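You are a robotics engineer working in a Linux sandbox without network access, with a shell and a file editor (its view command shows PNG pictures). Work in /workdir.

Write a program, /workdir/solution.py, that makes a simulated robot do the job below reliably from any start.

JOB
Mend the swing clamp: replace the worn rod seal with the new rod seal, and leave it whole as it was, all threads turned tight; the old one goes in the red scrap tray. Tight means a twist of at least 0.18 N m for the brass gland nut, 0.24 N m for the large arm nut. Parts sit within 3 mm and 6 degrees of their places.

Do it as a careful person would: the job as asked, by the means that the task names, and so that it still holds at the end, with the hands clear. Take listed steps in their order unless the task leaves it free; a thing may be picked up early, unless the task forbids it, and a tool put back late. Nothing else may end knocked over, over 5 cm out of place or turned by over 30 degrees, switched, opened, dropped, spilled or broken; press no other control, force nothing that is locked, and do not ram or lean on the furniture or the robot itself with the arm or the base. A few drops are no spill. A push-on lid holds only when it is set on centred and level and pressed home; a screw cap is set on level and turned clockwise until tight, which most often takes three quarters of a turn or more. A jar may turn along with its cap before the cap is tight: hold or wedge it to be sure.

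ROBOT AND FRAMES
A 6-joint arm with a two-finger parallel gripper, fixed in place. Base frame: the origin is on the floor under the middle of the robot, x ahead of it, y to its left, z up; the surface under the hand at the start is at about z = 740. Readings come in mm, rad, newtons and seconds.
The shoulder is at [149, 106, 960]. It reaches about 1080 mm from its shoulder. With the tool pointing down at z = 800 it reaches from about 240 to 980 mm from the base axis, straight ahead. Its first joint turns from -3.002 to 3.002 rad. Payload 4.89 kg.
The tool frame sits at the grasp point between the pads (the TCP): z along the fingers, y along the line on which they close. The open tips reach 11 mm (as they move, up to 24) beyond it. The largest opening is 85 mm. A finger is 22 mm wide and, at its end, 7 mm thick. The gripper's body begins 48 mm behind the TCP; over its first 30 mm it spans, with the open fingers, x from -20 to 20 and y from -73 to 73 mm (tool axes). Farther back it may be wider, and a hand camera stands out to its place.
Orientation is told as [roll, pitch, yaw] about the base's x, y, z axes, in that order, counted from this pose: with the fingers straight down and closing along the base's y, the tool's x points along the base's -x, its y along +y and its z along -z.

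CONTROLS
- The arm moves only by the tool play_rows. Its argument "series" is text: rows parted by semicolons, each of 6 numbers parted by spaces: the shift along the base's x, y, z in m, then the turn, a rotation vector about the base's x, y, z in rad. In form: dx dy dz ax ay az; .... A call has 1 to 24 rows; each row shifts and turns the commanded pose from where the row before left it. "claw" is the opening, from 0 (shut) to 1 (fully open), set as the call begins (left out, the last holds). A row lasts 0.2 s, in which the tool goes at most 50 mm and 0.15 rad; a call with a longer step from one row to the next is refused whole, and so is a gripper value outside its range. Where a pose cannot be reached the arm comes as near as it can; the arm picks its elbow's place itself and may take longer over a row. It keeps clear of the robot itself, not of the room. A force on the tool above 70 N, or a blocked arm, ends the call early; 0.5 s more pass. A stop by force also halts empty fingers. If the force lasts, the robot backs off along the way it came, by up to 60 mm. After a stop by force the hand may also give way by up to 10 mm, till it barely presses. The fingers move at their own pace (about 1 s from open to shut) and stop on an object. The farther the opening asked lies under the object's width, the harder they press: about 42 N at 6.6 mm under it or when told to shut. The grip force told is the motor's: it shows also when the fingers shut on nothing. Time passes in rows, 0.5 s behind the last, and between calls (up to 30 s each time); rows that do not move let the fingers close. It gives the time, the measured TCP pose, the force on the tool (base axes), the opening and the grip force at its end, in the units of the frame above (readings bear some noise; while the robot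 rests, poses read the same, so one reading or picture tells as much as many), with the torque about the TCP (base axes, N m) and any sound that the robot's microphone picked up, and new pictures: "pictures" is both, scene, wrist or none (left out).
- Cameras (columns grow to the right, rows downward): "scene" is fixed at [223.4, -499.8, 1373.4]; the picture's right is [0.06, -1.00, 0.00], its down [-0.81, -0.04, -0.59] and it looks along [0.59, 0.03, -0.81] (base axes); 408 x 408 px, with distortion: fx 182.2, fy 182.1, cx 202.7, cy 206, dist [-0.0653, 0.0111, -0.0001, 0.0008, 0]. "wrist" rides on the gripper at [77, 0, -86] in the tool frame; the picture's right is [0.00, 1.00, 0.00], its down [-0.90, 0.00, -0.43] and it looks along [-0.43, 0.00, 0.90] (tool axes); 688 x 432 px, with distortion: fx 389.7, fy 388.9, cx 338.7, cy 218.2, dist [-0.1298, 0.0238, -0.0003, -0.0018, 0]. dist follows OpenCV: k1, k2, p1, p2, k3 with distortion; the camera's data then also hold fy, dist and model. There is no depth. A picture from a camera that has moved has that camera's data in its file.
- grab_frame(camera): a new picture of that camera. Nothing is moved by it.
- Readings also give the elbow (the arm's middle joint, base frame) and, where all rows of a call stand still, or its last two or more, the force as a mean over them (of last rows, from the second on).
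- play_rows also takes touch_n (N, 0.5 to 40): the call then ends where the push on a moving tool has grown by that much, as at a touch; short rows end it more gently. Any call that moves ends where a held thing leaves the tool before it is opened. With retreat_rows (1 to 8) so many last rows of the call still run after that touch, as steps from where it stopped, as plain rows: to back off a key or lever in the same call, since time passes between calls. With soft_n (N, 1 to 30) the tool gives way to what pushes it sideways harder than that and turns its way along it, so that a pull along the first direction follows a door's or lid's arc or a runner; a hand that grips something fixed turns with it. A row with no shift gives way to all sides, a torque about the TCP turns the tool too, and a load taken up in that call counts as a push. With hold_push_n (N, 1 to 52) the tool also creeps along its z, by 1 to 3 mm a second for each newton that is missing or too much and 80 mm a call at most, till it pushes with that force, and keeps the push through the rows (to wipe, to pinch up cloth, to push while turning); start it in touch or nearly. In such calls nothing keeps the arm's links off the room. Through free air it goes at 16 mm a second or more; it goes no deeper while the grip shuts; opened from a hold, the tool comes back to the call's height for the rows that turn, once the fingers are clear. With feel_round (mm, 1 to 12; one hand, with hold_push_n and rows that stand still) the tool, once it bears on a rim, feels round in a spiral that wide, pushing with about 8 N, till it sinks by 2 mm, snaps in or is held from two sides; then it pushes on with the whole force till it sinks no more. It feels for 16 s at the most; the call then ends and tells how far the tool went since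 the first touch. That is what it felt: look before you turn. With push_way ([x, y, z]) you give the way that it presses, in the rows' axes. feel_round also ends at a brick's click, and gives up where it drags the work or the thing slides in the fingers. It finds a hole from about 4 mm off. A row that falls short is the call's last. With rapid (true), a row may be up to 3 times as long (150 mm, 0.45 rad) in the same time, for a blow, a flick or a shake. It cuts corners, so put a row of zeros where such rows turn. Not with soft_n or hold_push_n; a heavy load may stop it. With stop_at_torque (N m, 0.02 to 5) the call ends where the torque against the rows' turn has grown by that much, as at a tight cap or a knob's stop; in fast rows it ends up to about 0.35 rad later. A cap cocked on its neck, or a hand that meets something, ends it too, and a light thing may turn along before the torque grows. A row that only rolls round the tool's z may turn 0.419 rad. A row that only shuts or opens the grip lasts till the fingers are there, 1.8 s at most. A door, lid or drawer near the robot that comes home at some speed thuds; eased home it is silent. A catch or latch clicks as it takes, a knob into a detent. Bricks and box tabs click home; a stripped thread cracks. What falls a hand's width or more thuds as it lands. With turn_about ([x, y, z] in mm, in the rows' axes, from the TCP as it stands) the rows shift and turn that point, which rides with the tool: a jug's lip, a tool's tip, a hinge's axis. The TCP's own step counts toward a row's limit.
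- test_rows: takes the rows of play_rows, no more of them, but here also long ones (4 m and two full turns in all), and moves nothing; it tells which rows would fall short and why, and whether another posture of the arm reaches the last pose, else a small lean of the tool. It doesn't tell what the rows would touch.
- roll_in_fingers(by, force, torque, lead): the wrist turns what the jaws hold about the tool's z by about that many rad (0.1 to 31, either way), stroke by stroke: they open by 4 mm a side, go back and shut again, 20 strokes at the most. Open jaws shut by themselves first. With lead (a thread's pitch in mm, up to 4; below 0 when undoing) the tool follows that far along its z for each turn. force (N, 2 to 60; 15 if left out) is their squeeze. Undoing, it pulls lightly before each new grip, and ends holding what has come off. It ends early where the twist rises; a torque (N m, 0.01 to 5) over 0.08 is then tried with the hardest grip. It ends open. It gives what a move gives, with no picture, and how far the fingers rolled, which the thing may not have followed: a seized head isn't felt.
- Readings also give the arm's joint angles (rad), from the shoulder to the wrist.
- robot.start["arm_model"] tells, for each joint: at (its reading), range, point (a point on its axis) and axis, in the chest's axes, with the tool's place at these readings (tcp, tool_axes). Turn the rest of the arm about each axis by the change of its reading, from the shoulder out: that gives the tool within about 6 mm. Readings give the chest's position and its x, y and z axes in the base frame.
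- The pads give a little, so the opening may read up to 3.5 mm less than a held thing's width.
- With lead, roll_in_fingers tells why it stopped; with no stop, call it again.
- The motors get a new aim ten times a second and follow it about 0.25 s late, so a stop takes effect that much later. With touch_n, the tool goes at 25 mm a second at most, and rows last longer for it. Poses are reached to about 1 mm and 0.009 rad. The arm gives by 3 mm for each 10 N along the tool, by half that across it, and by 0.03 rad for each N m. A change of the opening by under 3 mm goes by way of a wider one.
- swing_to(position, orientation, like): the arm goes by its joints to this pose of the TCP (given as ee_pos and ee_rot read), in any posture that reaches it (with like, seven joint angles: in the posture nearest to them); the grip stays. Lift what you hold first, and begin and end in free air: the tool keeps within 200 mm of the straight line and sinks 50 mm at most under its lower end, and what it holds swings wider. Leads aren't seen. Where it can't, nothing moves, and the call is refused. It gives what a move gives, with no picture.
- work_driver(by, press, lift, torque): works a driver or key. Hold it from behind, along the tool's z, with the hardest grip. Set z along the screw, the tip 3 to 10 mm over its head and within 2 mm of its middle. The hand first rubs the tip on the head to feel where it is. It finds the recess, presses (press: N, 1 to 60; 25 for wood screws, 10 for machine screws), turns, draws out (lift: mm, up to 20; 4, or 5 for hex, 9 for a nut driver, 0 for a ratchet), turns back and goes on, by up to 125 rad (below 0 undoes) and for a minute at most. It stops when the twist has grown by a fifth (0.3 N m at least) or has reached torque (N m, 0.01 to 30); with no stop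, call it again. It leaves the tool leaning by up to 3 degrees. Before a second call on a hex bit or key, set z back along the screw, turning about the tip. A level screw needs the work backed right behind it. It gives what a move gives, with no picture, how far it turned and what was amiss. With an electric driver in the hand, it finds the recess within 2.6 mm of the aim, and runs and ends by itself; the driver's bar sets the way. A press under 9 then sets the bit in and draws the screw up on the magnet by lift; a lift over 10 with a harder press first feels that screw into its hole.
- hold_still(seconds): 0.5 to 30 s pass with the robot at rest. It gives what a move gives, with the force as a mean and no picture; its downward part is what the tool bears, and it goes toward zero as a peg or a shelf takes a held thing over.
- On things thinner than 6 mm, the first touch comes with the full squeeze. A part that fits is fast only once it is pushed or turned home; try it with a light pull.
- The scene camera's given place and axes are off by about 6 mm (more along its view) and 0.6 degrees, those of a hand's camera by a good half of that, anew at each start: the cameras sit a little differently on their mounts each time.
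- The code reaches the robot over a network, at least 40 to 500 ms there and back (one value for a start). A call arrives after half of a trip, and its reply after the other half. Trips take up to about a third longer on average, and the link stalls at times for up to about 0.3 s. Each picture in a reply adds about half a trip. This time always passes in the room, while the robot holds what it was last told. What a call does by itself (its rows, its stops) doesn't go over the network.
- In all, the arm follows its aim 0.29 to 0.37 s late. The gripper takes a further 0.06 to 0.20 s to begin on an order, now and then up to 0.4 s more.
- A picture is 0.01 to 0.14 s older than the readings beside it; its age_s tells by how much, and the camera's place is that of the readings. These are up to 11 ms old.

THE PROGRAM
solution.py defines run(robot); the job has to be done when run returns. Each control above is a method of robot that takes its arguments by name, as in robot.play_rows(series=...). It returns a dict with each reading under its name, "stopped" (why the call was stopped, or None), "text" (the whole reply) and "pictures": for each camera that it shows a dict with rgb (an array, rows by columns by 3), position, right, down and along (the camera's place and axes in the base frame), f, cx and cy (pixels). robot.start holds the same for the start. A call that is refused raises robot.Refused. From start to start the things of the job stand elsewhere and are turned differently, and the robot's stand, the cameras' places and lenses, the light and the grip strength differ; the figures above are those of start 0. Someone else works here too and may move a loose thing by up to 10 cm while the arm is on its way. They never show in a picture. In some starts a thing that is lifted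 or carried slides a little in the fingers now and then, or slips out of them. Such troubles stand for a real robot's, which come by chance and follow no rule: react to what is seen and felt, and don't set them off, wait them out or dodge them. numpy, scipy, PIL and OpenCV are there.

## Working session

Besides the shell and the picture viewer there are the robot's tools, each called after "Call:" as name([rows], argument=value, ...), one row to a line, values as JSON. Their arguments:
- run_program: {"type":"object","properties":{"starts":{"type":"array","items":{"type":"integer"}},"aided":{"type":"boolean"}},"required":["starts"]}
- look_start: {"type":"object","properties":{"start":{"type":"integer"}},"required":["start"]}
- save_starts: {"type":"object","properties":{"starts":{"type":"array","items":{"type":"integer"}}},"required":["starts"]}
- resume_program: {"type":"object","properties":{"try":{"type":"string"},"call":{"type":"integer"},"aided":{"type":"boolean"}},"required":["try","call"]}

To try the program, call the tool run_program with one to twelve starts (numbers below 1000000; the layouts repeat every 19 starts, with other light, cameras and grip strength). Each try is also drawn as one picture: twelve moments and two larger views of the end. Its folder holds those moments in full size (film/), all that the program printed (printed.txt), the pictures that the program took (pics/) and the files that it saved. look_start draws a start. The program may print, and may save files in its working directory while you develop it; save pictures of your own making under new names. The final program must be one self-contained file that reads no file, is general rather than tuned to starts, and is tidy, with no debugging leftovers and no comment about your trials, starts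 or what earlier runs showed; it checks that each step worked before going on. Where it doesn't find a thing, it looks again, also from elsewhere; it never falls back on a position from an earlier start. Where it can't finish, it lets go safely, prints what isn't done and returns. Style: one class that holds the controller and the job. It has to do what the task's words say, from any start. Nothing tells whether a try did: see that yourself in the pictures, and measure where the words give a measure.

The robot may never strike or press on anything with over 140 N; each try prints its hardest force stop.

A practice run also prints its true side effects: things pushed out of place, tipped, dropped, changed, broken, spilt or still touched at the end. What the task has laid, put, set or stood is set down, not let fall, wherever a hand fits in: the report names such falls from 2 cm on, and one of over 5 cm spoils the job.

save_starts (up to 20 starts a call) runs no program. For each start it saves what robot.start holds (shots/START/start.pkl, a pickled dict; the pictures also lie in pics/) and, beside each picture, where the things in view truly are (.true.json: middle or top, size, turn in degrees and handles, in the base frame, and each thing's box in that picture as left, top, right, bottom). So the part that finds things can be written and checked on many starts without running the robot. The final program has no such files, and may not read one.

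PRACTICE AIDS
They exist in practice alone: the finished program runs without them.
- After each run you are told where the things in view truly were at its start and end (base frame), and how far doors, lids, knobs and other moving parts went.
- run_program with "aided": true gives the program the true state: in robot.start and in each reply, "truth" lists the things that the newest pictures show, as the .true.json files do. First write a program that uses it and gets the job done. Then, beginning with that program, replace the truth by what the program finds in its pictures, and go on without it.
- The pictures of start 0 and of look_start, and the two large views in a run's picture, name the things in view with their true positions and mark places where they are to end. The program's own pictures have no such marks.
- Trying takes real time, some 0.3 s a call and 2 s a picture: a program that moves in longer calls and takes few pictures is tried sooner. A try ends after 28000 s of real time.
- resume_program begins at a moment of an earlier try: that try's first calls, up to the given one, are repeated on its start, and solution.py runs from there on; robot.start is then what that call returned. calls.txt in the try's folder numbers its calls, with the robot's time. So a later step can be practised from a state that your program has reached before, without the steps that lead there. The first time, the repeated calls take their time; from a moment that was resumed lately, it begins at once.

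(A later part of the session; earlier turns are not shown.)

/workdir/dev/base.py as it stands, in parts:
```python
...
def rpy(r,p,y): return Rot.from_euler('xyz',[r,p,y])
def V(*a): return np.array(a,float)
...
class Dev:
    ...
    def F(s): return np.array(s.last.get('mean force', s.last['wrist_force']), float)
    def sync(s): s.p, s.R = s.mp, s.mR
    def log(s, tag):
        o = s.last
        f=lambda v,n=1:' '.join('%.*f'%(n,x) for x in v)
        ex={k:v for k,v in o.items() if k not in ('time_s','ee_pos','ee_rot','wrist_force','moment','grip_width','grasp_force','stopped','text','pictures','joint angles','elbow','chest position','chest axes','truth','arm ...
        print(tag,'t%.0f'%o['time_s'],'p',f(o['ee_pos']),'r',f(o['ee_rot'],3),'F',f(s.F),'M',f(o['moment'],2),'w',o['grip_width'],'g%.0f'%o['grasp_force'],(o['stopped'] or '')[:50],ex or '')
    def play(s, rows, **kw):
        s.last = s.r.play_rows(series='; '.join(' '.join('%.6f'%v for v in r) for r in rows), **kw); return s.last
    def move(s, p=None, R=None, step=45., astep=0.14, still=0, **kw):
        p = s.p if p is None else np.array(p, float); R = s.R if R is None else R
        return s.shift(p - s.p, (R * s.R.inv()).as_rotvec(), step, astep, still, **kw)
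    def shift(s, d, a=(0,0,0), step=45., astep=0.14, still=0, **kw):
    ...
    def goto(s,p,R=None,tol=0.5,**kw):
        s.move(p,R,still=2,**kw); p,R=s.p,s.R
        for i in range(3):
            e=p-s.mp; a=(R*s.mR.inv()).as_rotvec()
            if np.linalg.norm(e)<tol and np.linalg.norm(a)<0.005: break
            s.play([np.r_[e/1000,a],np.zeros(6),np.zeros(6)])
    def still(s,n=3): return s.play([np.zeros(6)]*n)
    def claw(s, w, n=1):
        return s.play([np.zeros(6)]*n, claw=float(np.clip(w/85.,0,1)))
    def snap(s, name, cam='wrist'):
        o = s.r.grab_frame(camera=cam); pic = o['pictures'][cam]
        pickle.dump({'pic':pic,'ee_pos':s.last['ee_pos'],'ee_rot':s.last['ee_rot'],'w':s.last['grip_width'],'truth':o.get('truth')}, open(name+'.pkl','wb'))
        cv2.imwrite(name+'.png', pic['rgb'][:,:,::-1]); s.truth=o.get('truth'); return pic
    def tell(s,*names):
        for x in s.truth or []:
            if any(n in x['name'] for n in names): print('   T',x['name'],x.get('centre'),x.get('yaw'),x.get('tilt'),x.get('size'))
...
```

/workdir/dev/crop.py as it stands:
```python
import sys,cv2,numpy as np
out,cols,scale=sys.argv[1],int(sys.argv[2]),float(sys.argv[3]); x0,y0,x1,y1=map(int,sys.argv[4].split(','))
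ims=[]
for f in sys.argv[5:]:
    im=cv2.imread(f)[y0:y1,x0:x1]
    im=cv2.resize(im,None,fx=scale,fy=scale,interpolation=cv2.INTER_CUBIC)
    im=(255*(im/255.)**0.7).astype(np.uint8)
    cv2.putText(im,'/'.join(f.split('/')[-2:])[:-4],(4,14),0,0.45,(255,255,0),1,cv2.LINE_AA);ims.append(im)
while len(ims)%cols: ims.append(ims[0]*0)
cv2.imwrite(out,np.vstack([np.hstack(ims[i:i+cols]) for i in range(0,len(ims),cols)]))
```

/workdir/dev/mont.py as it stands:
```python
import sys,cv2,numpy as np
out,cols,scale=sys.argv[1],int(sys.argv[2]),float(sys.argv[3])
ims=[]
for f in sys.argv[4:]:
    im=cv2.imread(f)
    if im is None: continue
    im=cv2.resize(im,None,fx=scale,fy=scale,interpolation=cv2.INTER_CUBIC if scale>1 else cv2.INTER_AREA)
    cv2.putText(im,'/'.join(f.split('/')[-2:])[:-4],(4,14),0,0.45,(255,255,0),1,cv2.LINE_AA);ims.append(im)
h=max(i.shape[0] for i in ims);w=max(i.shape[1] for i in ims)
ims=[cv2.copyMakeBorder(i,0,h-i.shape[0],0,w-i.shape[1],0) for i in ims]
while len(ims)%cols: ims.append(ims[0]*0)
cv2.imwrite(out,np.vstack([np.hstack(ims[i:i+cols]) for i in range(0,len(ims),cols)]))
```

```bash
cd /workdir; head -45 runs/015_start0/printed.txt; tail -3 runs/015_start0/calls.txt
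```

```text
at t227 p 789.5 -174.9 852.8 r 0.000 -0.003 -2.323 F 0.1 -0.3 -0.3 M 0.04 0.03 0.01 w 34.3 g0  
s0 t231 p 790.2 -174.9 853.1 r 0.000 -0.002 -0.821 F 6.2 -3.5 -7.5 M -0.03 -0.12 0.00 w 24.0 g41  
s1 t237 p 790.4 -174.6 852.9 r 0.000 -0.002 -0.829 F 1.0 -0.5 -9.9 M 0.04 -0.08 0.04 w 23.7 g42  
s21 t365 p 790.3 -174.8 860.9 r 0.005 0.000 -0.819 F 5.4 -0.6 -8.0 M -0.04 -0.04 -0.01 w 22.0 g42  
s22 t372 p 790.5 -175.2 861.7 r 0.003 -0.002 -0.820 F 5.9 -0.8 -7.7 M -0.07 -0.06 -0.01 w 22.1 g42  
s23 t378 p 790.5 -175.0 862.0 r 0.002 -0.004 -0.820 F 5.7 -1.0 -7.8 M -0.05 -0.05 -0.04 w 22.1 g42  
s24 t384 p 789.2 -175.2 866.2 r 0.004 -0.005 -0.826 F -0.2 -0.1 -0.5 M -0.02 -0.01 -0.02 w 22.0 g42  
lift t386 p 790.0 -175.2 876.1 r 0.004 -0.005 -0.826 F -0.1 0.1 -0.4 M -0.03 0.03 -0.01 w 22.0 g42  
   T brass gland nut [789.0, -174.0, 855.0] -25.0 0 [24.0, 24.0, 18.0]
   T brass gland nut [790.0, -266.0, 833.0] -90.0 0 [24.0, 24.0, 18.0]
touch 0 t392 p 790.3 -175.0 862.4 r 0.004 -0.005 -0.826 F 0.9 0.1 -0.7 M -0.06 -0.04 0.00 w 22.0 g42 stopped in row 16: the force on the tool changed b 
  press t394 p 790.3 -175.0 862.4 r 0.005 -0.007 -0.826 F 2.4 0.2 3.4 M 0.00 -0.01 -0.01 w 22.0 g41  
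touch 1 t401 p 790.1 -174.7 862.8 r 0.003 -0.005 -0.826 F 0.2 0.4 0.5 M -0.04 0.06 -0.01 w 22.0 g42 stopped in row 14: the force on the tool changed b 
  press t402 p 790.1 -174.7 862.8 r 0.003 -0.005 -0.826 F -0.9 -0.0 3.7 M 0.00 0.06 0.00 w 22.0 g41  
touch 2 t408 p 791.3 -175.0 864.4 r 0.003 -0.005 -0.826 F 0.0 0.4 -0.9 M 0.02 0.01 0.02 w 22.0 g42 stopped in row 12: the force on the tool changed b 
  press t410 p 790.7 -175.2 863.0 r 0.002 -0.004 -0.826 F -5.3 -0.0 1.4 M 0.00 0.05 0.04 w 22.0 g42  
touch 3 t416 p 792.4 -174.9 865.3 r 0.003 -0.005 -0.826 F 0.0 -0.1 1.1 M -0.02 0.00 -0.02 w 22.0 g42 stopped in row 12: the force on the tool changed b 
  press t418 p 791.2 -175.5 863.4 r 0.002 -0.005 -0.826 F -5.0 -0.6 0.7 M -0.03 0.02 -0.02 w 22.0 g42  
touch 4 t424 p 793.4 -174.9 865.9 r 0.006 -0.005 -0.826 F -0.3 0.3 0.6 M 0.00 0.02 0.01 w 22.0 g42 stopped in row 11: the force on the tool changed b 
  press t425 p 793.4 -175.0 865.9 r 0.004 -0.005 -0.826 F -0.4 0.5 4.0 M 0.03 0.03 0.01 w 22.0 g42  
press t433 p 790.7 -175.4 863.9 r 0.005 -0.007 -0.825 F 3.1 -1.9 3.3 M 0.07 0.01 -0.01 w 22.0 g42  
   T brass gland nut [790.0, -174.0, 840.0] -25.0 0 [24.0, 24.0, 18.0]
   T brass gland nut [790.0, -266.0, 833.0] -90.0 0 [24.0, 24.0, 18.0]
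turn t436 p 790.0 -175.5 863.7 r 0.005 -0.007 -1.316 F 2.0 -1.9 3.1 M -0.02 0.02 0.03 w 22.0 g42  
  pull t438 p 790.0 -175.5 863.7 r 0.005 -0.007 -1.325 F 5.8 -3.1 -8.2 M -0.02 -0.06 0.00 w 22.0 g42  
  back t439 p 790.0 -175.5 863.7 r 0.005 -0.007 -1.325 F 0.2 -2.5 3.6 M -0.01 0.04 -0.01 w 22.0 g42  
turn t442 p 789.5 -175.5 863.5 r 0.005 -0.007 -1.824 F -1.1 -1.7 3.6 M 0.02 0.04 0.01 w 22.0 g42  
  pull t443 p 789.5 -175.4 863.5 r 0.005 -0.007 -1.824 F 2.8 -3.5 -9.1 M -0.09 -0.14 -0.04 w 22.0 g42  
  back t445 p 789.5 -175.4 863.5 r 0.007 -0.007 -1.826 F -0.2 -2.7 3.5 M -0.02 0.01 -0.04 w 22.0 g42  
turn t448 p 789.0 -175.1 863.4 r 0.007 -0.005 -2.318 F -0.7 -1.8 3.5 M -0.02 0.05 0.03 w 22.0 g42  
  pull t449 p 789.0 -175.1 863.4 r 0.005 -0.005 -2.327 F 0.9 -0.9 -12.0 M -0.01 -0.03 -0.02 w 22.0 g42  
  back t451 p 789.1 -175.1 863.4 r 0.004 -0.007 -2.326 F -7.6 1.5 -0.7 M 0.03 0.12 0.03 w 22.0 g42  
   T brass gland nut [790.0, -174.0, 840.0] -111.0 0 [24.0, 24.0, 18.0]
   T brass gland nut [790.0, -266.0, 833.0] -90.0 0 [24.0, 24.0, 18.0]
s0 t460 p 789.8 -174.5 863.8 r 0.000 0.000 -2.327 F -0.2 -0.0 0.0 M 0.01 -0.01 -0.02 w 22.1 g42  
s4 t489 p 789.9 -174.2 862.4 r 0.005 -0.004 -2.327 F 0.2 0.2 2.7 M 0.03 0.00 0.02 w 22.0 g42  
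s8 t518 p 789.5 -174.5 860.6 r 0.005 -0.003 -2.328 F -0.1 0.1 -0.1 M -0.02 -0.03 0.02 w 22.0 g42  
s12 t546 p 789.9 -174.2 858.8 r 0.005 0.000 -2.329 F -0.1 2.9 0.3 M -0.04 -0.03 0.02 w 21.9 g42  
s16 t574 p 789.5 -174.5 857.8 r 0.005 -0.004 -2.327 F -0.4 0.8 2.6 M 0.04 0.05 0.02 w 21.9 g42  
s20 t609 p 790.0 -174.4 856.9 r 0.001 0.000 -2.326 F 0.2 0.5 0.0 M -0.01 -0.04 -0.02 w 22.0 g42  
s23 t634 p 790.0 -174.3 856.8 r 0.005 -0.002 -1.022 F 1.0 -0.1 0.0 M 0.00 0.04 -0.13 w 21.9 g42 stopped in row 4: the torque grew by the amount as 
.567, 0.609]
elbow: [326.7, -109.6, 1274.8]
joints allow a turn about the tool's z of: [2.443, -3.665]
chest position: [-0.0, -0.0, 960.1]
383 736.8 s grab_frame
384 738.9 s play_rows
385 739.2 s grab_frame
```

```bash
cd /workdir; cat > dev/e12.py <<'EOF'
def run(robot):
    d = Dev(robot)
    C = V(790,-220,0.)
    Z=np.zeros(6)
    for ser in ('0.1 0 0 0 0 0','0.2 0 0 0 0 0; 0.4 0 0 0 0 0; -0.4 0 0 0 0 0','0 0 0 0 0 3.0'):
        o=robot.test_rows(series=ser); print({k:v for k,v in o.items() if k!='pictures'})
    d.move(C+[0,0,1000],rpy(0,0,-2.7),claw=46/85)
    d.goto(C+[0,0,910],step=15,tol=1.2); d.log('at')
    for k in range(12):
        d.claw(0); a=4.8
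        d.shift([0,0,1.5*4.8/6.283],[0,0,a],astep=0.4)
        d.shift([0,0,4],still=3); 
        if d.F[2]>-2.5: break
        d.shift([0,0,-4]); d.claw(44); d.shift([0,0,0],[0,0,-4.8],astep=0.4)
    d.shift([0,0,10],step=5,still=3); d.log('lift %d'%k); d.snap('a'); d.tell('large')
    top=d.p.copy()
    for off in (0,2,3,4):
        d.move(top+[off,0,0],still=2); d.move(top+[off,0,-20],step=1,touch_n=2); a=d.mp
        d.shift([0,0,-2.5],still=3); print(off,a,d.mp,d.F); d.move(top+[off,0,0])
    d.move(top,still=2); d.move(top+[0,0,-20],step=1,touch_n=2); d.shift([0,0,-2.5],still=3); d.log('press'); d.snap('b'); d.tell('large')
    d.shift([0,0,-0.4],[0,0,-1.5],astep=0.38,still=3); d.shift([0,0,6.5],still=3); d.log('  pull'); d.shift([0,0,-4],still=3)
    d.claw(44); d.shift([0,0,0],[0,0,1.5],astep=0.38)
    def mz(n=3): 
        return np.mean([d.still(1)['moment'][2] for i in range(n)])
    for k in range(40):
        d.claw(0)
        d.shift([0,0,-1.5*4.8/6.283],[0,0,-4.8],astep=0.4,still=2,stop_at_torque=0.12)
        if d.last['stopped']: d.log('s%d'%k); break
        d.claw(44); d.shift([0,0,0],[0,0,4.8],astep=0.4)
    d.snap('d'); d.tell('large')
    for j in range(16):
        d.shift([0,0,0],[0,0,-0.06],still=2); m=mz(); print('yaw %.3f Mz %.2f w %.1f'%(d.last['ee_rot'][2],m,d.last['grip_width']),d.last.get('sound',''))
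        if m>1.2: break
    d.claw(44); d.snap('f'); d.tell('large','clamp arm')
EOF
cat dev/base.py dev/e12.py > solution.py
```

```text
(no output)
```

Call:
run_program(starts=[0], aided=true)

```text
start 0: the program ran to its end; ended at 319 s after 175 calls; force stops 0; side effects: none; picture: runs/016_start0/film.png
truly, at the start (base frame, mm): new rod seal middle [806.0, -373.0, 749.0], turned 136.0 degrees; gland plate middle [790.0, -220.0, 815.0], turned -90.0 degrees; clamp arm middle [755.0, -220.0, 871.0], turned -90.0 degrees; brass gland nut middle [790.0, -174.0, 833.0], turned -90.0 degrees; brass gland nut middle [790.0, -266.0, 833.0], turned -90.0 degrees; large arm nut middle [790.0, -220.0, 893.0], turned -90.0 degrees; scrap top [810.0, 20.0, 744.0], turned -90.0 degrees
truly, at the end (base frame, mm): new rod seal middle [806.0, -373.0, 749.0], turned 136.0 degrees; gland plate middle [790.0, -220.0, 815.0], turned -90.0 degrees; clamp arm middle [755.0, -219.0, 871.0], turned -93.0 degrees; brass gland nut middle [790.0, -174.0, 833.0], turned -90.0 degrees; brass gland nut middle [790.0, -266.0, 833.0], turned -90.0 degrees; large arm nut middle [790.0, -220.0, 893.0], turned -114.0 degrees; scrap top [810.0, 20.0, 744.0], turned -90.0 degrees; red scrap tray middle [810.0, 20.0, 755.0], turned -90.0 degrees; leaflet middle [1088.0, -140.0, 873.0], turned -90.0 degrees; red-ringed chuck middle [765.0, -605.0, 803.0], turned -90.0 degrees; yellow-ringed chuck middle [685.0, -605.0, 803.0], turned 0.0 degrees
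-373.0, 749.0], 'size': [36.0, 36.0, 18.0], 'yaw': 136.0, 'tilt': 0, 'foot_top_z': [740.0, 758.0]}, {'name': 'gland plate', 'centre': [790.0, -220.0, 815.0], 'size': [120.0, 50.0, 18.0], 'yaw': -90.0, 'tilt': 0, 'foot_top_z': [806.0, 824.0]}, {'name': 'clamp arm', 'centre': [755.0, -220.0, 871.0], 'size': [30.0, 100.0, 23.0], 'yaw': -90.0, 'tilt': 0, 'foot_top_z': [860.0, 883.0]}, {'name': 'brass gland nut', 'centre': [790.0, -174.0, 833.0], 'size': [24.0, 24.0, 18.0], 'yaw': -90.0, 'tilt': 0, 'foot_top_z': [824.0, 842.0]}, {'name': 'brass gland nut', 'centre': [790.0, -266.0, 833.0], 'size': [24.0, 24.0, 18.0], 'yaw': -90.0, 'tilt': 0, 'foot_top_z': [824.0, 842.0]}, {'name': 'large arm nut', 'centre': [790.0, -220.0, 893.0], 'size': [32.0, 32.0, 20.0], 'yaw': -90.0, 'tilt': 0, 'foot_top_z': [883.0, 903.0]}, {'name': 'scrap', 'top': [810.0, 20.0, 744.0], 'size': [124.0, 94.0], 'yaw': -90.0}]}
at t10 p 789.4 -219.8 909.9 r -0.001 -0.002 -2.697 F -0.1 0.2 -0.3 M 0.00 -0.02 0.03 w 46.1 g0  
lift 7 t108 p 790.1 -220.2 934.3 r 0.001 0.000 2.100 F -0.4 0.1 -1.0 M 0.04 -0.01 0.00 w 29.7 g42  
   T large arm nut [790.0, -220.0, 916.0] -83.0 0 [32.0, 32.0, 20.0]
0 [ 790.  -220.2  922.2] [ 790.  -220.3  920.4] [ 0.06 -2.45  0.17]
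2 [ 792.3 -219.6  922.4] [ 790.2 -220.7  920.6] [-4.4  -2.21  0.26]
3 [ 792.5 -220.3  922.7] [ 792.5 -220.   922.6] [-0.17 -1.27  3.55]
4 [ 794.3 -219.6  922.7] [ 794.3 -219.6  922.7] [-0.62  0.22  3.57]
press t148 p 790.0 -220.5 920.9 r 0.001 0.002 2.100 F -0.0 -3.0 3.5 M 0.01 -0.01 0.02 w 29.7 g42  
   T large arm nut [790.0, -220.0, 902.0] -83.0 0 [32.0, 32.0, 20.0]
  pull t153 p 789.9 -220.5 920.6 r -0.002 0.003 0.597 F 1.9 -4.2 -7.4 M -0.08 -0.07 0.01 w 29.7 g42  
s7 t236 p 790.1 -221.2 911.3 r 0.000 -0.003 -1.239 F 0.1 -2.0 1.3 M 0.01 0.10 -0.19 w 29.4 g42 stopped in row 10: the torque grew by the amount a 
   T large arm nut [790.0, -220.0, 893.0] -93.0 0 [32.0, 32.0, 20.0]
yaw -1.276 Mz 0.03 w 29.4 
yaw -1.332 Mz 0.09 w 29.4 
yaw -1.391 Mz 0.19 w 29.4 
yaw -1.450 Mz 0.21 w 29.4 
yaw -1.506 Mz 0.27 w 29.4 
yaw -1.564 Mz 0.37 w 30.2 
yaw -1.621 Mz 0.42 w 30.2 
yaw -1.686 Mz 0.41 w 30.4 
yaw -1.747 Mz 0.33 w 31.2 
yaw -1.808 Mz 0.31 w 31.2 
yaw -1.873 Mz 0.26 w 31.4 
yaw -1.930 Mz 0.26 w 32.0 
yaw -1.993 Mz 0.15 w 32.0 
yaw -2.058 Mz 0.01 w 32.0 
yaw -2.117 Mz -0.04 w 32.0 
yaw -2.182 Mz -0.13 w 31.0 
   T clamp arm [755.0, -219.0, 871.0] -93.0 0 [30.0, 100.0, 23.0]
   T large arm nut [790.0, -220.0, 893.0] -114.0 0 [32.0, 32.0, 20.0]
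```

```bash
cd /workdir; head -22 runs/016_start0/printed.txt | cut -c1-900
```

```text
{'stopped': None, 'text': 'every row is in reach', 'every row is in reach': '', 'truth': [{'name': 'new rod seal', 'centre': [806.0, -373.0, 749.0], 'size': [36.0, 36.0, 18.0], 'yaw': 136.0, 'tilt': 0, 'foot_top_z': [740.0, 758.0]}, {'name': 'gland plate', 'centre': [790.0, -220.0, 815.0], 'size': [120.0, 50.0, 18.0], 'yaw': -90.0, 'tilt': 0, 'foot_top_z': [806.0, 824.0]}, {'name': 'clamp arm', 'centre': [755.0, -220.0, 871.0], 'size': [30.0, 100.0, 23.0], 'yaw': -90.0, 'tilt': 0, 'foot_top_z': [860.0, 883.0]}, {'name': 'brass gland nut', 'centre': [790.0, -174.0, 833.0], 'size': [24.0, 24.0, 18.0], 'yaw': -90.0, 'tilt': 0, 'foot_top_z': [824.0, 842.0]}, {'name': 'brass gland nut', 'centre': [790.0, -266.0, 833.0], 'size': [24.0, 24.0, 18.0], 'yaw': -90.0, 'tilt': 0, 'foot_top_z': [824.0, 842.0]}, {'name': 'large arm nut', 'centre': [790.0, -220.0, 893.0], 'size': [32.0, 32.0, 20.0], 'ya
{'stopped': None, 'text': 'would fall short: row 2, 3 (row 2: joint 3 at its end (1 is at the shoulder); short by 297.0 mm and 0.0 rad; another posture of the arm reaches the last pose)', 'would fall short': 'row 2, 3 (row 2: joint 3 at its end (1 is at the shoulder); short by 297.0 mm and 0.0 rad; another posture of the arm reaches the last pose)', 'truth': [{'name': 'new rod seal', 'centre': [806.0, -373.0, 749.0], 'size': [36.0, 36.0, 18.0], 'yaw': 136.0, 'tilt': 0, 'foot_top_z': [740.0, 758.0]}, {'name': 'gland plate', 'centre': [790.0, -220.0, 815.0], 'size': [120.0, 50.0, 18.0], 'yaw': -90.0, 'tilt': 0, 'foot_top_z': [806.0, 824.0]}, {'name': 'clamp arm', 'centre': [755.0, -220.0, 871.0], 'size': [30.0, 100.0, 23.0], 'yaw': -90.0, 'tilt': 0, 'foot_top_z': [860.0, 883.0]}, {'name': 'brass gland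 nut', 'centre': [790.0, -174.0, 833.0], 'size': [24.0, 24.0, 18.0], 'yaw': -90.0, 'tilt':
{'stopped': None, 'text': 'would fall short: row 1 (row 1: joint 6 at its end (1 is at the shoulder); short by 2.0 mm and 0.628 rad; another posture of the arm reaches the last pose)', 'would fall short': 'row 1 (row 1: joint 6 at its end (1 is at the shoulder); short by 2.0 mm and 0.628 rad; another posture of the arm reaches the last pose)', 'truth': [{'name': 'new rod seal', 'centre': [806.0, -373.0, 749.0], 'size': [36.0, 36.0, 18.0], 'yaw': 136.0, 'tilt': 0, 'foot_top_z': [740.0, 758.0]}, {'name': 'gland plate', 'centre': [790.0, -220.0, 815.0], 'size': [120.0, 50.0, 18.0], 'yaw': -90.0, 'tilt': 0, 'foot_top_z': [806.0, 824.0]}, {'name': 'clamp arm', 'centre': [755.0, -220.0, 871.0], 'size': [30.0, 100.0, 23.0], 'yaw': -90.0, 'tilt': 0, 'foot_top_z': [860.0, 883.0]}, {'name': 'brass gland nut', 'centre': [790.0, -174.0, 833.0], 'size': [24.0, 24.0, 18.0], 'yaw': -90.0, 'tilt': 0, 'f
at t10 p 789.4 -219.8 909.9 r -0.001 -0.002 -2.697 F -0.1 0.2 -0.3 M 0.00 -0.02 0.03 w 46.1 g0  
lift 7 t108 p 790.1 -220.2 934.3 r 0.001 0.000 2.100 F -0.4 0.1 -1.0 M 0.04 -0.01 0.00 w 29.7 g42  
   T large arm nut [790.0, -220.0, 916.0] -83.0 0 [32.0, 32.0, 20.0]
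0 [ 790.  -220.2  922.2] [ 790.  -220.3  920.4] [ 0.06 -2.45  0.17]
2 [ 792.3 -219.6  922.4] [ 790.2 -220.7  920.6] [-4.4  -2.21  0.26]
3 [ 792.5 -220.3  922.7] [ 792.5 -220.   922.6] [-0.17 -1.27  3.55]
4 [ 794.3 -219.6  922.7] [ 794.3 -219.6  922.7] [-0.62  0.22  3.57]
press t148 p 790.0 -220.5 920.9 r 0.001 0.002 2.100 F -0.0 -3.0 3.5 M 0.01 -0.01 0.02 w 29.7 g42  
   T large arm nut [790.0, -220.0, 902.0] -83.0 0 [32.0, 32.0, 20.0]
  pull t153 p 789.9 -220.5 920.6 r -0.002 0.003 0.597 F 1.9 -4.2 -7.4 M -0.08 -0.07 0.01 w 29.7 g42  
s7 t236 p 790.1 -221.2 911.3 r 0.000 -0.003 -1.239 F 0.1 -2.0 1.3 M 0.01 0.10 -0.19 w 29.4 g42 stopped in row 10: the torque grew by the amount a 
   T large arm nut [790.0, -220.0, 893.0] -93.0 0 [32.0, 32.0, 20.0]
yaw -1.276 Mz 0.03 w 29.4 
yaw -1.332 Mz 0.09 w 29.4 
yaw -1.391 Mz 0.19 w 29.4 
yaw -1.450 Mz 0.21 w 29.4 
yaw -1.506 Mz 0.27 w 29.4 
yaw -1.564 Mz 0.37 w 30.2 
yaw -1.621 Mz 0.42 w 30.2 
```

```bash
cd /workdir; cat > dev/e13.py <<'EOF'
def run(robot):
    d = Dev(robot)
    C = V(790,-220,0.); Z=np.zeros(6)
    th=np.radians(30); R=rpy(0,-th,-1.571)
    d.move(C+[0,7,960],R,claw=44/85); d.goto(C+[0,7,900],tol=1.2); d.move(C+[0,7,833.6],step=5,still=2); d.snap('s0'); d.claw(0); d.log('shut'); d.snap('s1')
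    d.move(C+[0,7,915],step=5,still=2); d.snap('s2'); d.tell('worn')
    for off in ([0,0],[1,0],[0,1],[-1,0],[0,-1],[1.5,0],[0,1.5],[-1.5,0],[0,-1.5],[2,0],[0,2]):
        d.move(C+[0,7,908]+np.r_[off,0],still=2); d.move(C+[0,7,890]+np.r_[off,0],step=2,touch_n=3,still=2); print(off,d.mp-C-[0,7,0],d.F,bool(d.last['stopped'])); d.move(np.r_[d.p[:2],908])
    d.move(C+[2,8,908],still=2); d.move(C+[2,8,890],step=2,touch_n=3)
    d.play([Z]*3,hold_push_n=5,feel_round=3,push_way=[0,0,-1]); d.log('feel'); print(d.last['text'][-300:]); d.sync(); d.snap('s3'); d.tell('worn')
    d.move(np.r_[d.p[:2],828],step=3,touch_n=4); d.log('in'); d.snap('s4'); d.tell('worn')
    d.claw(44); d.move(C+[0,7,960])
    P=V(689.4,-385.2,0)
    d.move(P+[0,35,960],rpy(0,0,-1.571),claw=64/85); d.goto(P+[0,35,820],tol=1.2); d.snap('p0'); d.tell('plate'); d.move(P+[0,35,764.5],step=5,still=2); d.claw(0); d.log('plate'); d.snap('p1')
    d.move(P+[0,35,930]); d.goto(C+[0,35,930],tol=1.2); d.snap('p2'); d.tell('plate')
    d.move(C+[0,35,865],step=3,touch_n=4); d.log('in')
    for off in ([0,0,0],[.7,0,0],[0,.7,0],[-.7,0,0],[0,-.7,0],[0,0,.01],[0,0,-.01],[0,0,.02],[0,0,-.02]):
        d.move(C+[0,35,863]+np.r_[off[:2],0]+[-35*off[2],0,0],rpy(0,0,-1.571+off[2]),still=2); d.shift([0,0,-12],step=2,touch_n=3,still=2); print(off,d.mp-C-[0,35,0],d.last['ee_rot'],d.F,d.last['moment'],bool(d.last['stopped'])); d.move(np.r_[d.p[:2],863])
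    d.move(C+[-35*.02,35,863],rpy(0,0,-1.571+.02),still=2); d.shift([0,0,-12],step=2,touch_n=3)
    d.play([Z]*3,hold_push_n=5,feel_round=3,push_way=[0,0,-1]); d.log('feel'); print(d.last['text'][-300:]); d.sync(); d.snap('p3'); d.tell('plate')
EOF
cat dev/base.py dev/e13.py > solution.py
```

```text
(no output)
```

Call:
resume_program(try="runs/008_start0", call=317, aided=true)

```text
start 0: the program ran to its end; ended at 909 s after 94 calls; force stops 0; side effects: cl gland is still touched; picture: runs/017_start0/film.png
truly, at the start (base frame, mm): new rod seal middle [806.0, -373.0, 749.0], turned 136.0 degrees; gland plate middle [790.0, -220.0, 815.0], turned -90.0 degrees; clamp arm middle [755.0, -220.0, 871.0], turned -90.0 degrees; brass gland nut middle [790.0, -174.0, 833.0], turned -90.0 degrees; brass gland nut middle [790.0, -266.0, 833.0], turned -90.0 degrees; large arm nut middle [790.0, -220.0, 893.0], turned -90.0 degrees; scrap top [810.0, 20.0, 744.0], turned -90.0 degrees
truly, at the end (base frame, mm): new rod seal middle [806.0, -373.0, 749.0], turned 136.0 degrees; gland plate middle [790.0, -220.0, 815.0], turned -89.0 degrees; clamp arm middle [604.0, -220.0, 748.0], turned -90.0 degrees; brass gland nut middle [639.0, -90.0, 749.0], turned -67.0 degrees; brass gland nut middle [640.0, -301.0, 749.0], turned -67.0 degrees; large arm nut middle [639.0, -140.0, 750.0], turned 157.0 degrees; scrap top [810.0, 20.0, 744.0], turned -90.0 degrees; red scrap tray middle [810.0, 20.0, 755.0], turned -90.0 degrees; leaflet middle [1088.0, -140.0, 873.0], turned -90.0 degrees; red-ringed chuck middle [765.0, -605.0, 803.0], turned -90.0 degrees; yellow-ringed chuck middle [685.0, -605.0, 803.0], turned 0.0 degrees
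 [-0.9, -0.8, -66.1]}
[-0.311, 0.805, 0.0, 1.386, 2.36, 2.059, 1.216]
elbow: [353.6, -88.0, 1254.5]
joints allow a turn about the tool's z of: [1.745, -4.189]
the tool went since the first touch: [-0.9, -0.8, -66.1]
chest position: [-0.2, -0.0, 960.1]
chest axes: [[1.0, 0.0, 0.0002], [0.0, 1.0, 0.0], [-0.0002, 0.0, 1.0]]
   T worn rod seal [790.0, -220.0, 809.0] -90.0 0 [36.0, 36.0, 18.0]
in t808 p 790.3 -212.5 834.5 r 0.000 -0.515 -1.569 F -0.4 0.3 0.3 M 0.01 0.03 0.02 w 36.1 g42 stopped in row 3: the force on the tool changed by 
   T worn rod seal [790.0, -220.0, 809.0] -90.0 0 [36.0, 36.0, 18.0]
   T gland plate [689.0, -385.0, 749.0] -90.0 0 [120.0, 50.0, 18.0]
plate t822 p 689.2 -350.0 763.9 r 0.003 0.000 -1.567 F -0.2 0.0 0.2 M -0.12 0.02 0.03 w 49.8 g41  
   T gland plate [790.0, -220.0, 914.0] -90.0 0 [120.0, 50.0, 18.0]
in t837 p 790.2 -184.7 863.5 r -0.003 -0.003 -1.565 F 0.0 -0.5 -2.4 M 0.05 -0.01 0.02 w 49.8 g41  
[0, 0, 0] [3.000e-01 5.000e-01 8.495e+02] [-0.003, -0.005, -1.565] [ 0.14  0.3  -2.74] [0.08, 0.02, 0.03] False
[0.7, 0, 0] [4.000e-01 2.000e-01 8.608e+02] [-0.003, -0.003, -1.567] [-0.4 -0.2 -1.2] [0.07, 0.02, -0.08] True
[0, 0.7, 0] [0.000e+00 6.000e-01 8.616e+02] [-0.003, -0.003, -1.567] [ 0.1 -0.3 -2.4] [0.09, -0.05, -0.03] True
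[-0.7, 0, 0] [-4.000e-01  5.000e-01  8.515e+02] [-0.003, -0.005, -1.565] [-0.1  -0.03 -2.57] [0.11, -0.01, 0.01] False
[0, -0.7, 0] [ 2.000e-01 -2.000e-01  8.509e+02] [-0.004, -0.005, -1.566] [ 0.05 -0.04 -2.41] [0.03, 0.0, 0.01] False
[0, 0, 0.01] [0.000e+00 6.000e-01 8.513e+02] [-0.004, -0.002, -1.557] [ 0.12 -0.3  -2.11] [0.07, -0.01, -0.02] False
[0, 0, -0.01] [1.000e-01 4.000e-01 8.507e+02] [-0.004, -0.005, -1.576] [ 0.59 -0.22 -2.33] [0.09, 0.0, 0.03] False
[0, 0, 0.02] [-5.000e-01  3.000e-01  8.513e+02] [-0.004, -0.004, -1.554] [ 0.1   0.43 -1.84] [0.04, 0.02, -0.31] False
[0, 0, -0.02] [8.000e-01 6.000e-01 8.564e+02] [-0.003, 0.0, -1.587] [ 1.1 -0.4 -1.9] [0.07, 0.01, -0.01] True
feel t909 p 789.6 -186.4 829.9 r 0.000 0.000 -1.551 F 0.4 -0.4 1.1 M -0.15 -0.05 -0.56 w 49.8 g42  {'the tool went since the first touch': [0.0, -1.4, -0.4]}
429, 0.778, 0.0, 1.3, 2.079, 1.571, 1.124]
elbow: [332.8, -118.8, 1263.2]
joints allow a turn about the tool's z of: [1.92, -4.014]
the tool went since the first touch: [0.0, -1.4, -0.4]
chest position: [-0.1, -0.2, 960.1]
chest axes: [[1.0, 0.0, 0.0001], [0.0, 1.0, 0.0002], [-0.0001, -0.0002, 1.0]]
   T gland plate [790.0, -220.0, 815.0] -89.0 0 [120.0, 50.0, 18.0]
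```

```bash
cd /workdir; cat runs/017_start0/printed.txt | cut -c1-400
```

```text
shut t733 p 789.5 -213.0 834.2 r 0.003 -0.522 -1.569 F 1.4 0.0 0.5 M -0.01 -0.05 0.03 w 36.1 g42  
   T worn rod seal [790.0, -220.0, 890.0] -90.0 0 [36.0, 36.0, 18.0]
[0, 0] [0.000e+00 4.000e-01 8.911e+02] [ 0.27 -0.07 -0.12] False
[1, 0] [4.000e-01 4.000e-01 8.931e+02] [0.4 0.  0.7] True
[0, 1] [-3.000e-01  5.000e-01  8.996e+02] [-0.3 -1.  -0.9] True
[-1, 0] [-7.000e-01  5.000e-01  8.998e+02] [1.9 0.  0.8] True
[0, -1] [-1.e-01 -5.e-01  9.e+02] [-0.7 -0.1  0.1] True
[1.5, 0] [5.000e-01 7.000e-01 8.999e+02] [-0.6 -0.6  0.6] True
[0, 1.5] [  0.    0.9 899.6] [ 0.3 -0.4  0.5] True
[-1.5, 0] [-1.100e+00  9.000e-01  9.002e+02] [0.9 0.5 0.2] True
[0, -1.5] [-4.000e-01 -1.000e+00  9.011e+02] [-0.5  0.8 -0.2] True
[2, 0] [1.100e+00 2.000e-01 9.009e+02] [0.1 0.3 0.1] True
[0, 2] [-1.000e-01  2.100e+00  9.005e+02] [ 0.  -1.9  0.5] True
feel t806 p 790.3 -212.5 834.5 r -0.002 -0.515 -1.569 F -0.6 -0.3 1.3 M -0.02 0.02 -0.01 w 36.1 g42  {'the tool went since the first touch': [-0.9, -0.8, -66.1]}
[-0.311, 0.805, 0.0, 1.386, 2.36, 2.059, 1.216]
elbow: [353.6, -88.0, 1254.5]
joints allow a turn about the tool's z of: [1.745, -4.189]
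the tool went since the first touch: [-0.9, -0.8, -66.1]
chest position: [-0.2, -0.0, 960.1]
chest axes: [[1.0, 0.0, 0.0002], [0.0, 1.0, 0.0], [-0.0002, 0.0, 1.0]]
   T worn rod seal [790.0, -220.0, 809.0] -90.0 0 [36.0, 36.0, 18.0]
in t808 p 790.3 -212.5 834.5 r 0.000 -0.515 -1.569 F -0.4 0.3 0.3 M 0.01 0.03 0.02 w 36.1 g42 stopped in row 3: the force on the tool changed by 
   T worn rod seal [790.0, -220.0, 809.0] -90.0 0 [36.0, 36.0, 18.0]
   T gland plate [689.0, -385.0, 749.0] -90.0 0 [120.0, 50.0, 18.0]
plate t822 p 689.2 -350.0 763.9 r 0.003 0.000 -1.567 F -0.2 0.0 0.2 M -0.12 0.02 0.03 w 49.8 g41  
   T gland plate [790.0, -220.0, 914.0] -90.0 0 [120.0, 50.0, 18.0]
in t837 p 790.2 -184.7 863.5 r -0.003 -0.003 -1.565 F 0.0 -0.5 -2.4 M 0.05 -0.01 0.02 w 49.8 g41  
[0, 0, 0] [3.000e-01 5.000e-01 8.495e+02] [-0.003, -0.005, -1.565] [ 0.14  0.3  -2.74] [0.08, 0.02, 0.03] False
[0.7, 0, 0] [4.000e-01 2.000e-01 8.608e+02] [-0.003, -0.003, -1.567] [-0.4 -0.2 -1.2] [0.07, 0.02, -0.08] True
[0, 0.7, 0] [0.000e+00 6.000e-01 8.616e+02] [-0.003, -0.003, -1.567] [ 0.1 -0.3 -2.4] [0.09, -0.05, -0.03] True
[-0.7, 0, 0] [-4.000e-01  5.000e-01  8.515e+02] [-0.003, -0.005, -1.565] [-0.1  -0.03 -2.57] [0.11, -0.01, 0.01] False
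[0, -0.7, 0] [ 2.000e-01 -2.000e-01  8.509e+02] [-0.004, -0.005, -1.566] [ 0.05 -0.04 -2.41] [0.03, 0.0, 0.01] False
[0, 0, 0.01] [0.000e+00 6.000e-01 8.513e+02] [-0.004, -0.002, -1.557] [ 0.12 -0.3  -2.11] [0.07, -0.01, -0.02] False
[0, 0, -0.01] [1.000e-01 4.000e-01 8.507e+02] [-0.004, -0.005, -1.576] [ 0.59 -0.22 -2.33] [0.09, 0.0, 0.03] False
[0, 0, 0.02] [-5.000e-01  3.000e-01  8.513e+02] [-0.004, -0.004, -1.554] [ 0.1   0.43 -1.84] [0.04, 0.02, -0.31] False
[0, 0, -0.02] [8.000e-01 6.000e-01 8.564e+02] [-0.003, 0.0, -1.587] [ 1.1 -0.4 -1.9] [0.07, 0.01, -0.01] True
feel t909 p 789.6 -186.4 829.9 r 0.000 0.000 -1.551 F 0.4 -0.4 1.1 M -0.15 -0.05 -0.56 w 49.8 g42  {'the tool went since the first touch': [0.0, -1.4, -0.4]}
429, 0.778, 0.0, 1.3, 2.079, 1.571, 1.124]
elbow: [332.8, -118.8, 1263.2]
joints allow a turn about the tool's z of: [1.92, -4.014]
the tool went since the first touch: [0.0, -1.4, -0.4]
chest position: [-0.1, -0.2, 960.1]
chest axes: [[1.0, 0.0, 0.0001], [0.0, 1.0, 0.0002], [-0.0001, -0.0002, 1.0]]
   T gland plate [790.0, -220.0, 815.0] -89.0 0 [120.0, 50.0, 18.0]
```

```bash
cd /workdir; python dev/crop.py pics/m.png 4 2.2 250,190,440,400 runs/017_start0/{s0,s1,s2,s3}.png runs/011_start0/{g2,g3,n1,n2}.png runs/016_start0/{a,b}.png runs/006_start0/{arm0,arm2}.png; python dev/mont.py pics/m2.png 3 0.8 runs/009_start0/{s3,b2}.png runs/006_start0/{b4,b1}.png runs/008_start0/{b1,b2}.png
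```

```text
(no output)
```

View /workdir/pics/m.png

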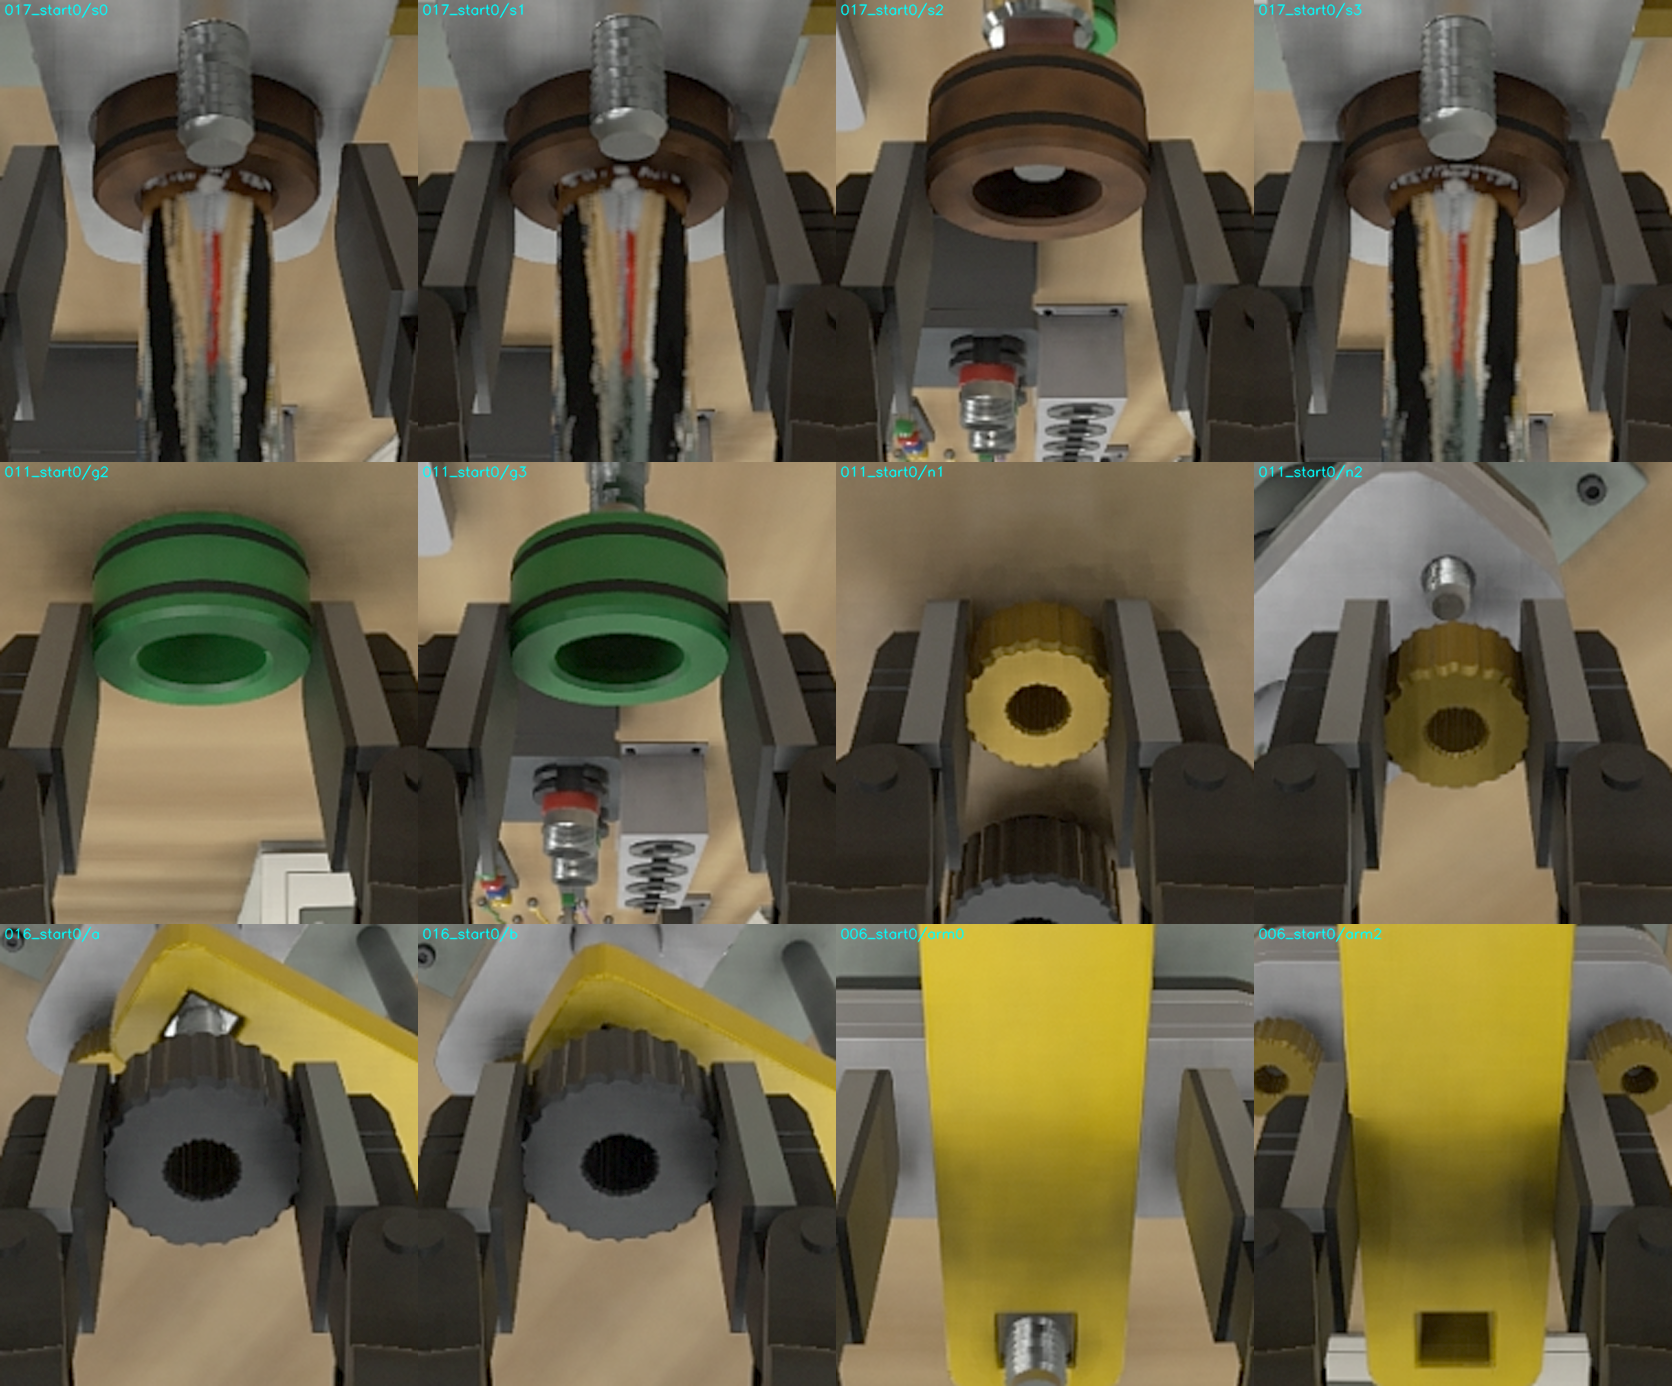

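View /workdir/pics/m2.png

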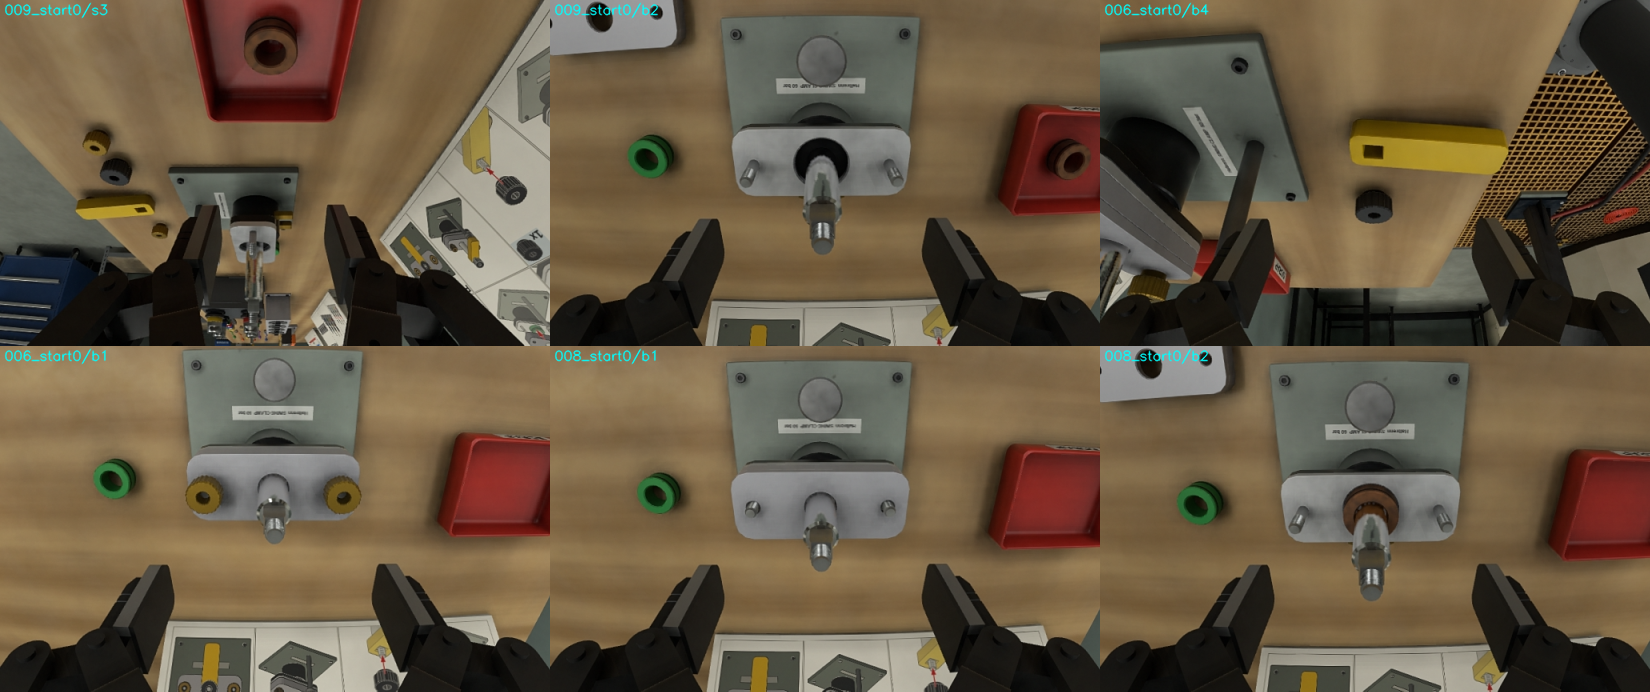

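```bash
cd /workdir; cat > dev/collect.py <<'EOF'
def run(robot):
    d = Dev(robot); T={t['name']:t for t in robot.start['truth']}
    C=np.array(T['gland plate']['centre'])-[0,0,75] if 'gland plate' in T else None
    pickle.dump({k:v for k,v in robot.start.items()},open('start.pkl','wb'))
    def vp(target,dist,yaw,lean,name):
        for tilt in (0,.15,.3,.45):
            u=(target-[60,0,0])*[1,1,0]; u/=np.linalg.norm(u)
            R=Rot.from_rotvec(np.cross([0,0,1],-u)*tilt)*rpy(0,-lean,yaw); M=R.as_matrix()
            ray=M@V(np.sin(.27),0,-np.cos(.27)); p=target-ray*dist-M@V(-77,0,86)
            if p[2]<945: p=p-ray*(945-p[2])/-ray[2]
            e0=d.R.as_euler('xyz'); e1=R.as_euler('xyz'); n=int(max(np.abs(e1-e0).sum()/.13,np.linalg.norm(p-d.p)/40))+1
            Rs=Rot.from_euler('xyz',np.linspace(e0,e1,n+1)); 
            k=Rot.from_euler('xyz',np.linspace(e0,e1,5))
            o=robot.test_rows(series='; '.join(' '.join('%.6f'%v for v in np.r_[(p-d.p)/4000,(k[i+1]*k[i].inv()).as_rotvec()]) for i in range(4)))
            if 'would fall short' not in o: break
        else: print('unreach',name); return
        rows=[np.r_[(p-d.p)/n/1000,(Rs[i+1]*Rs[i].inv()).as_rotvec()] for i in range(n)]+[np.zeros(6)]*2
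        while rows: d.play(rows[:24]); rows=rows[24:]
        d.p,d.R=p,R; print(name,tilt,np.round(p),np.round(d.mp-p,1),end=' | '); d.snap(name)
    vp(C+[-110,0,0],430,0,0,'o0')
    vp(C+[0,0,60],250,0,0.55,'c0')
    vp(C+[-20,0,60],260,-1.2,0.3,'c1')
    vp(C+[-20,0,60],260,-2.3,0,'c2')
    vp(C+[-20,0,60],260,0,0,'c3')
    vp(C+[-20,0,60],260,1.0,0.45,'c4')
    vp(C+[-20,0,60],260,1.8,0,'c5')
    vp(C+[-50,-150,0],400,1.57,0,'o1')
    vp(C+[-50,150,0],400,-1.57,0,'o2')
    d.claw(0); print('grip',d.last['grasp_force'])
EOF
cat dev/base.py dev/collect.py > solution.py
```

```text
(no output)
```

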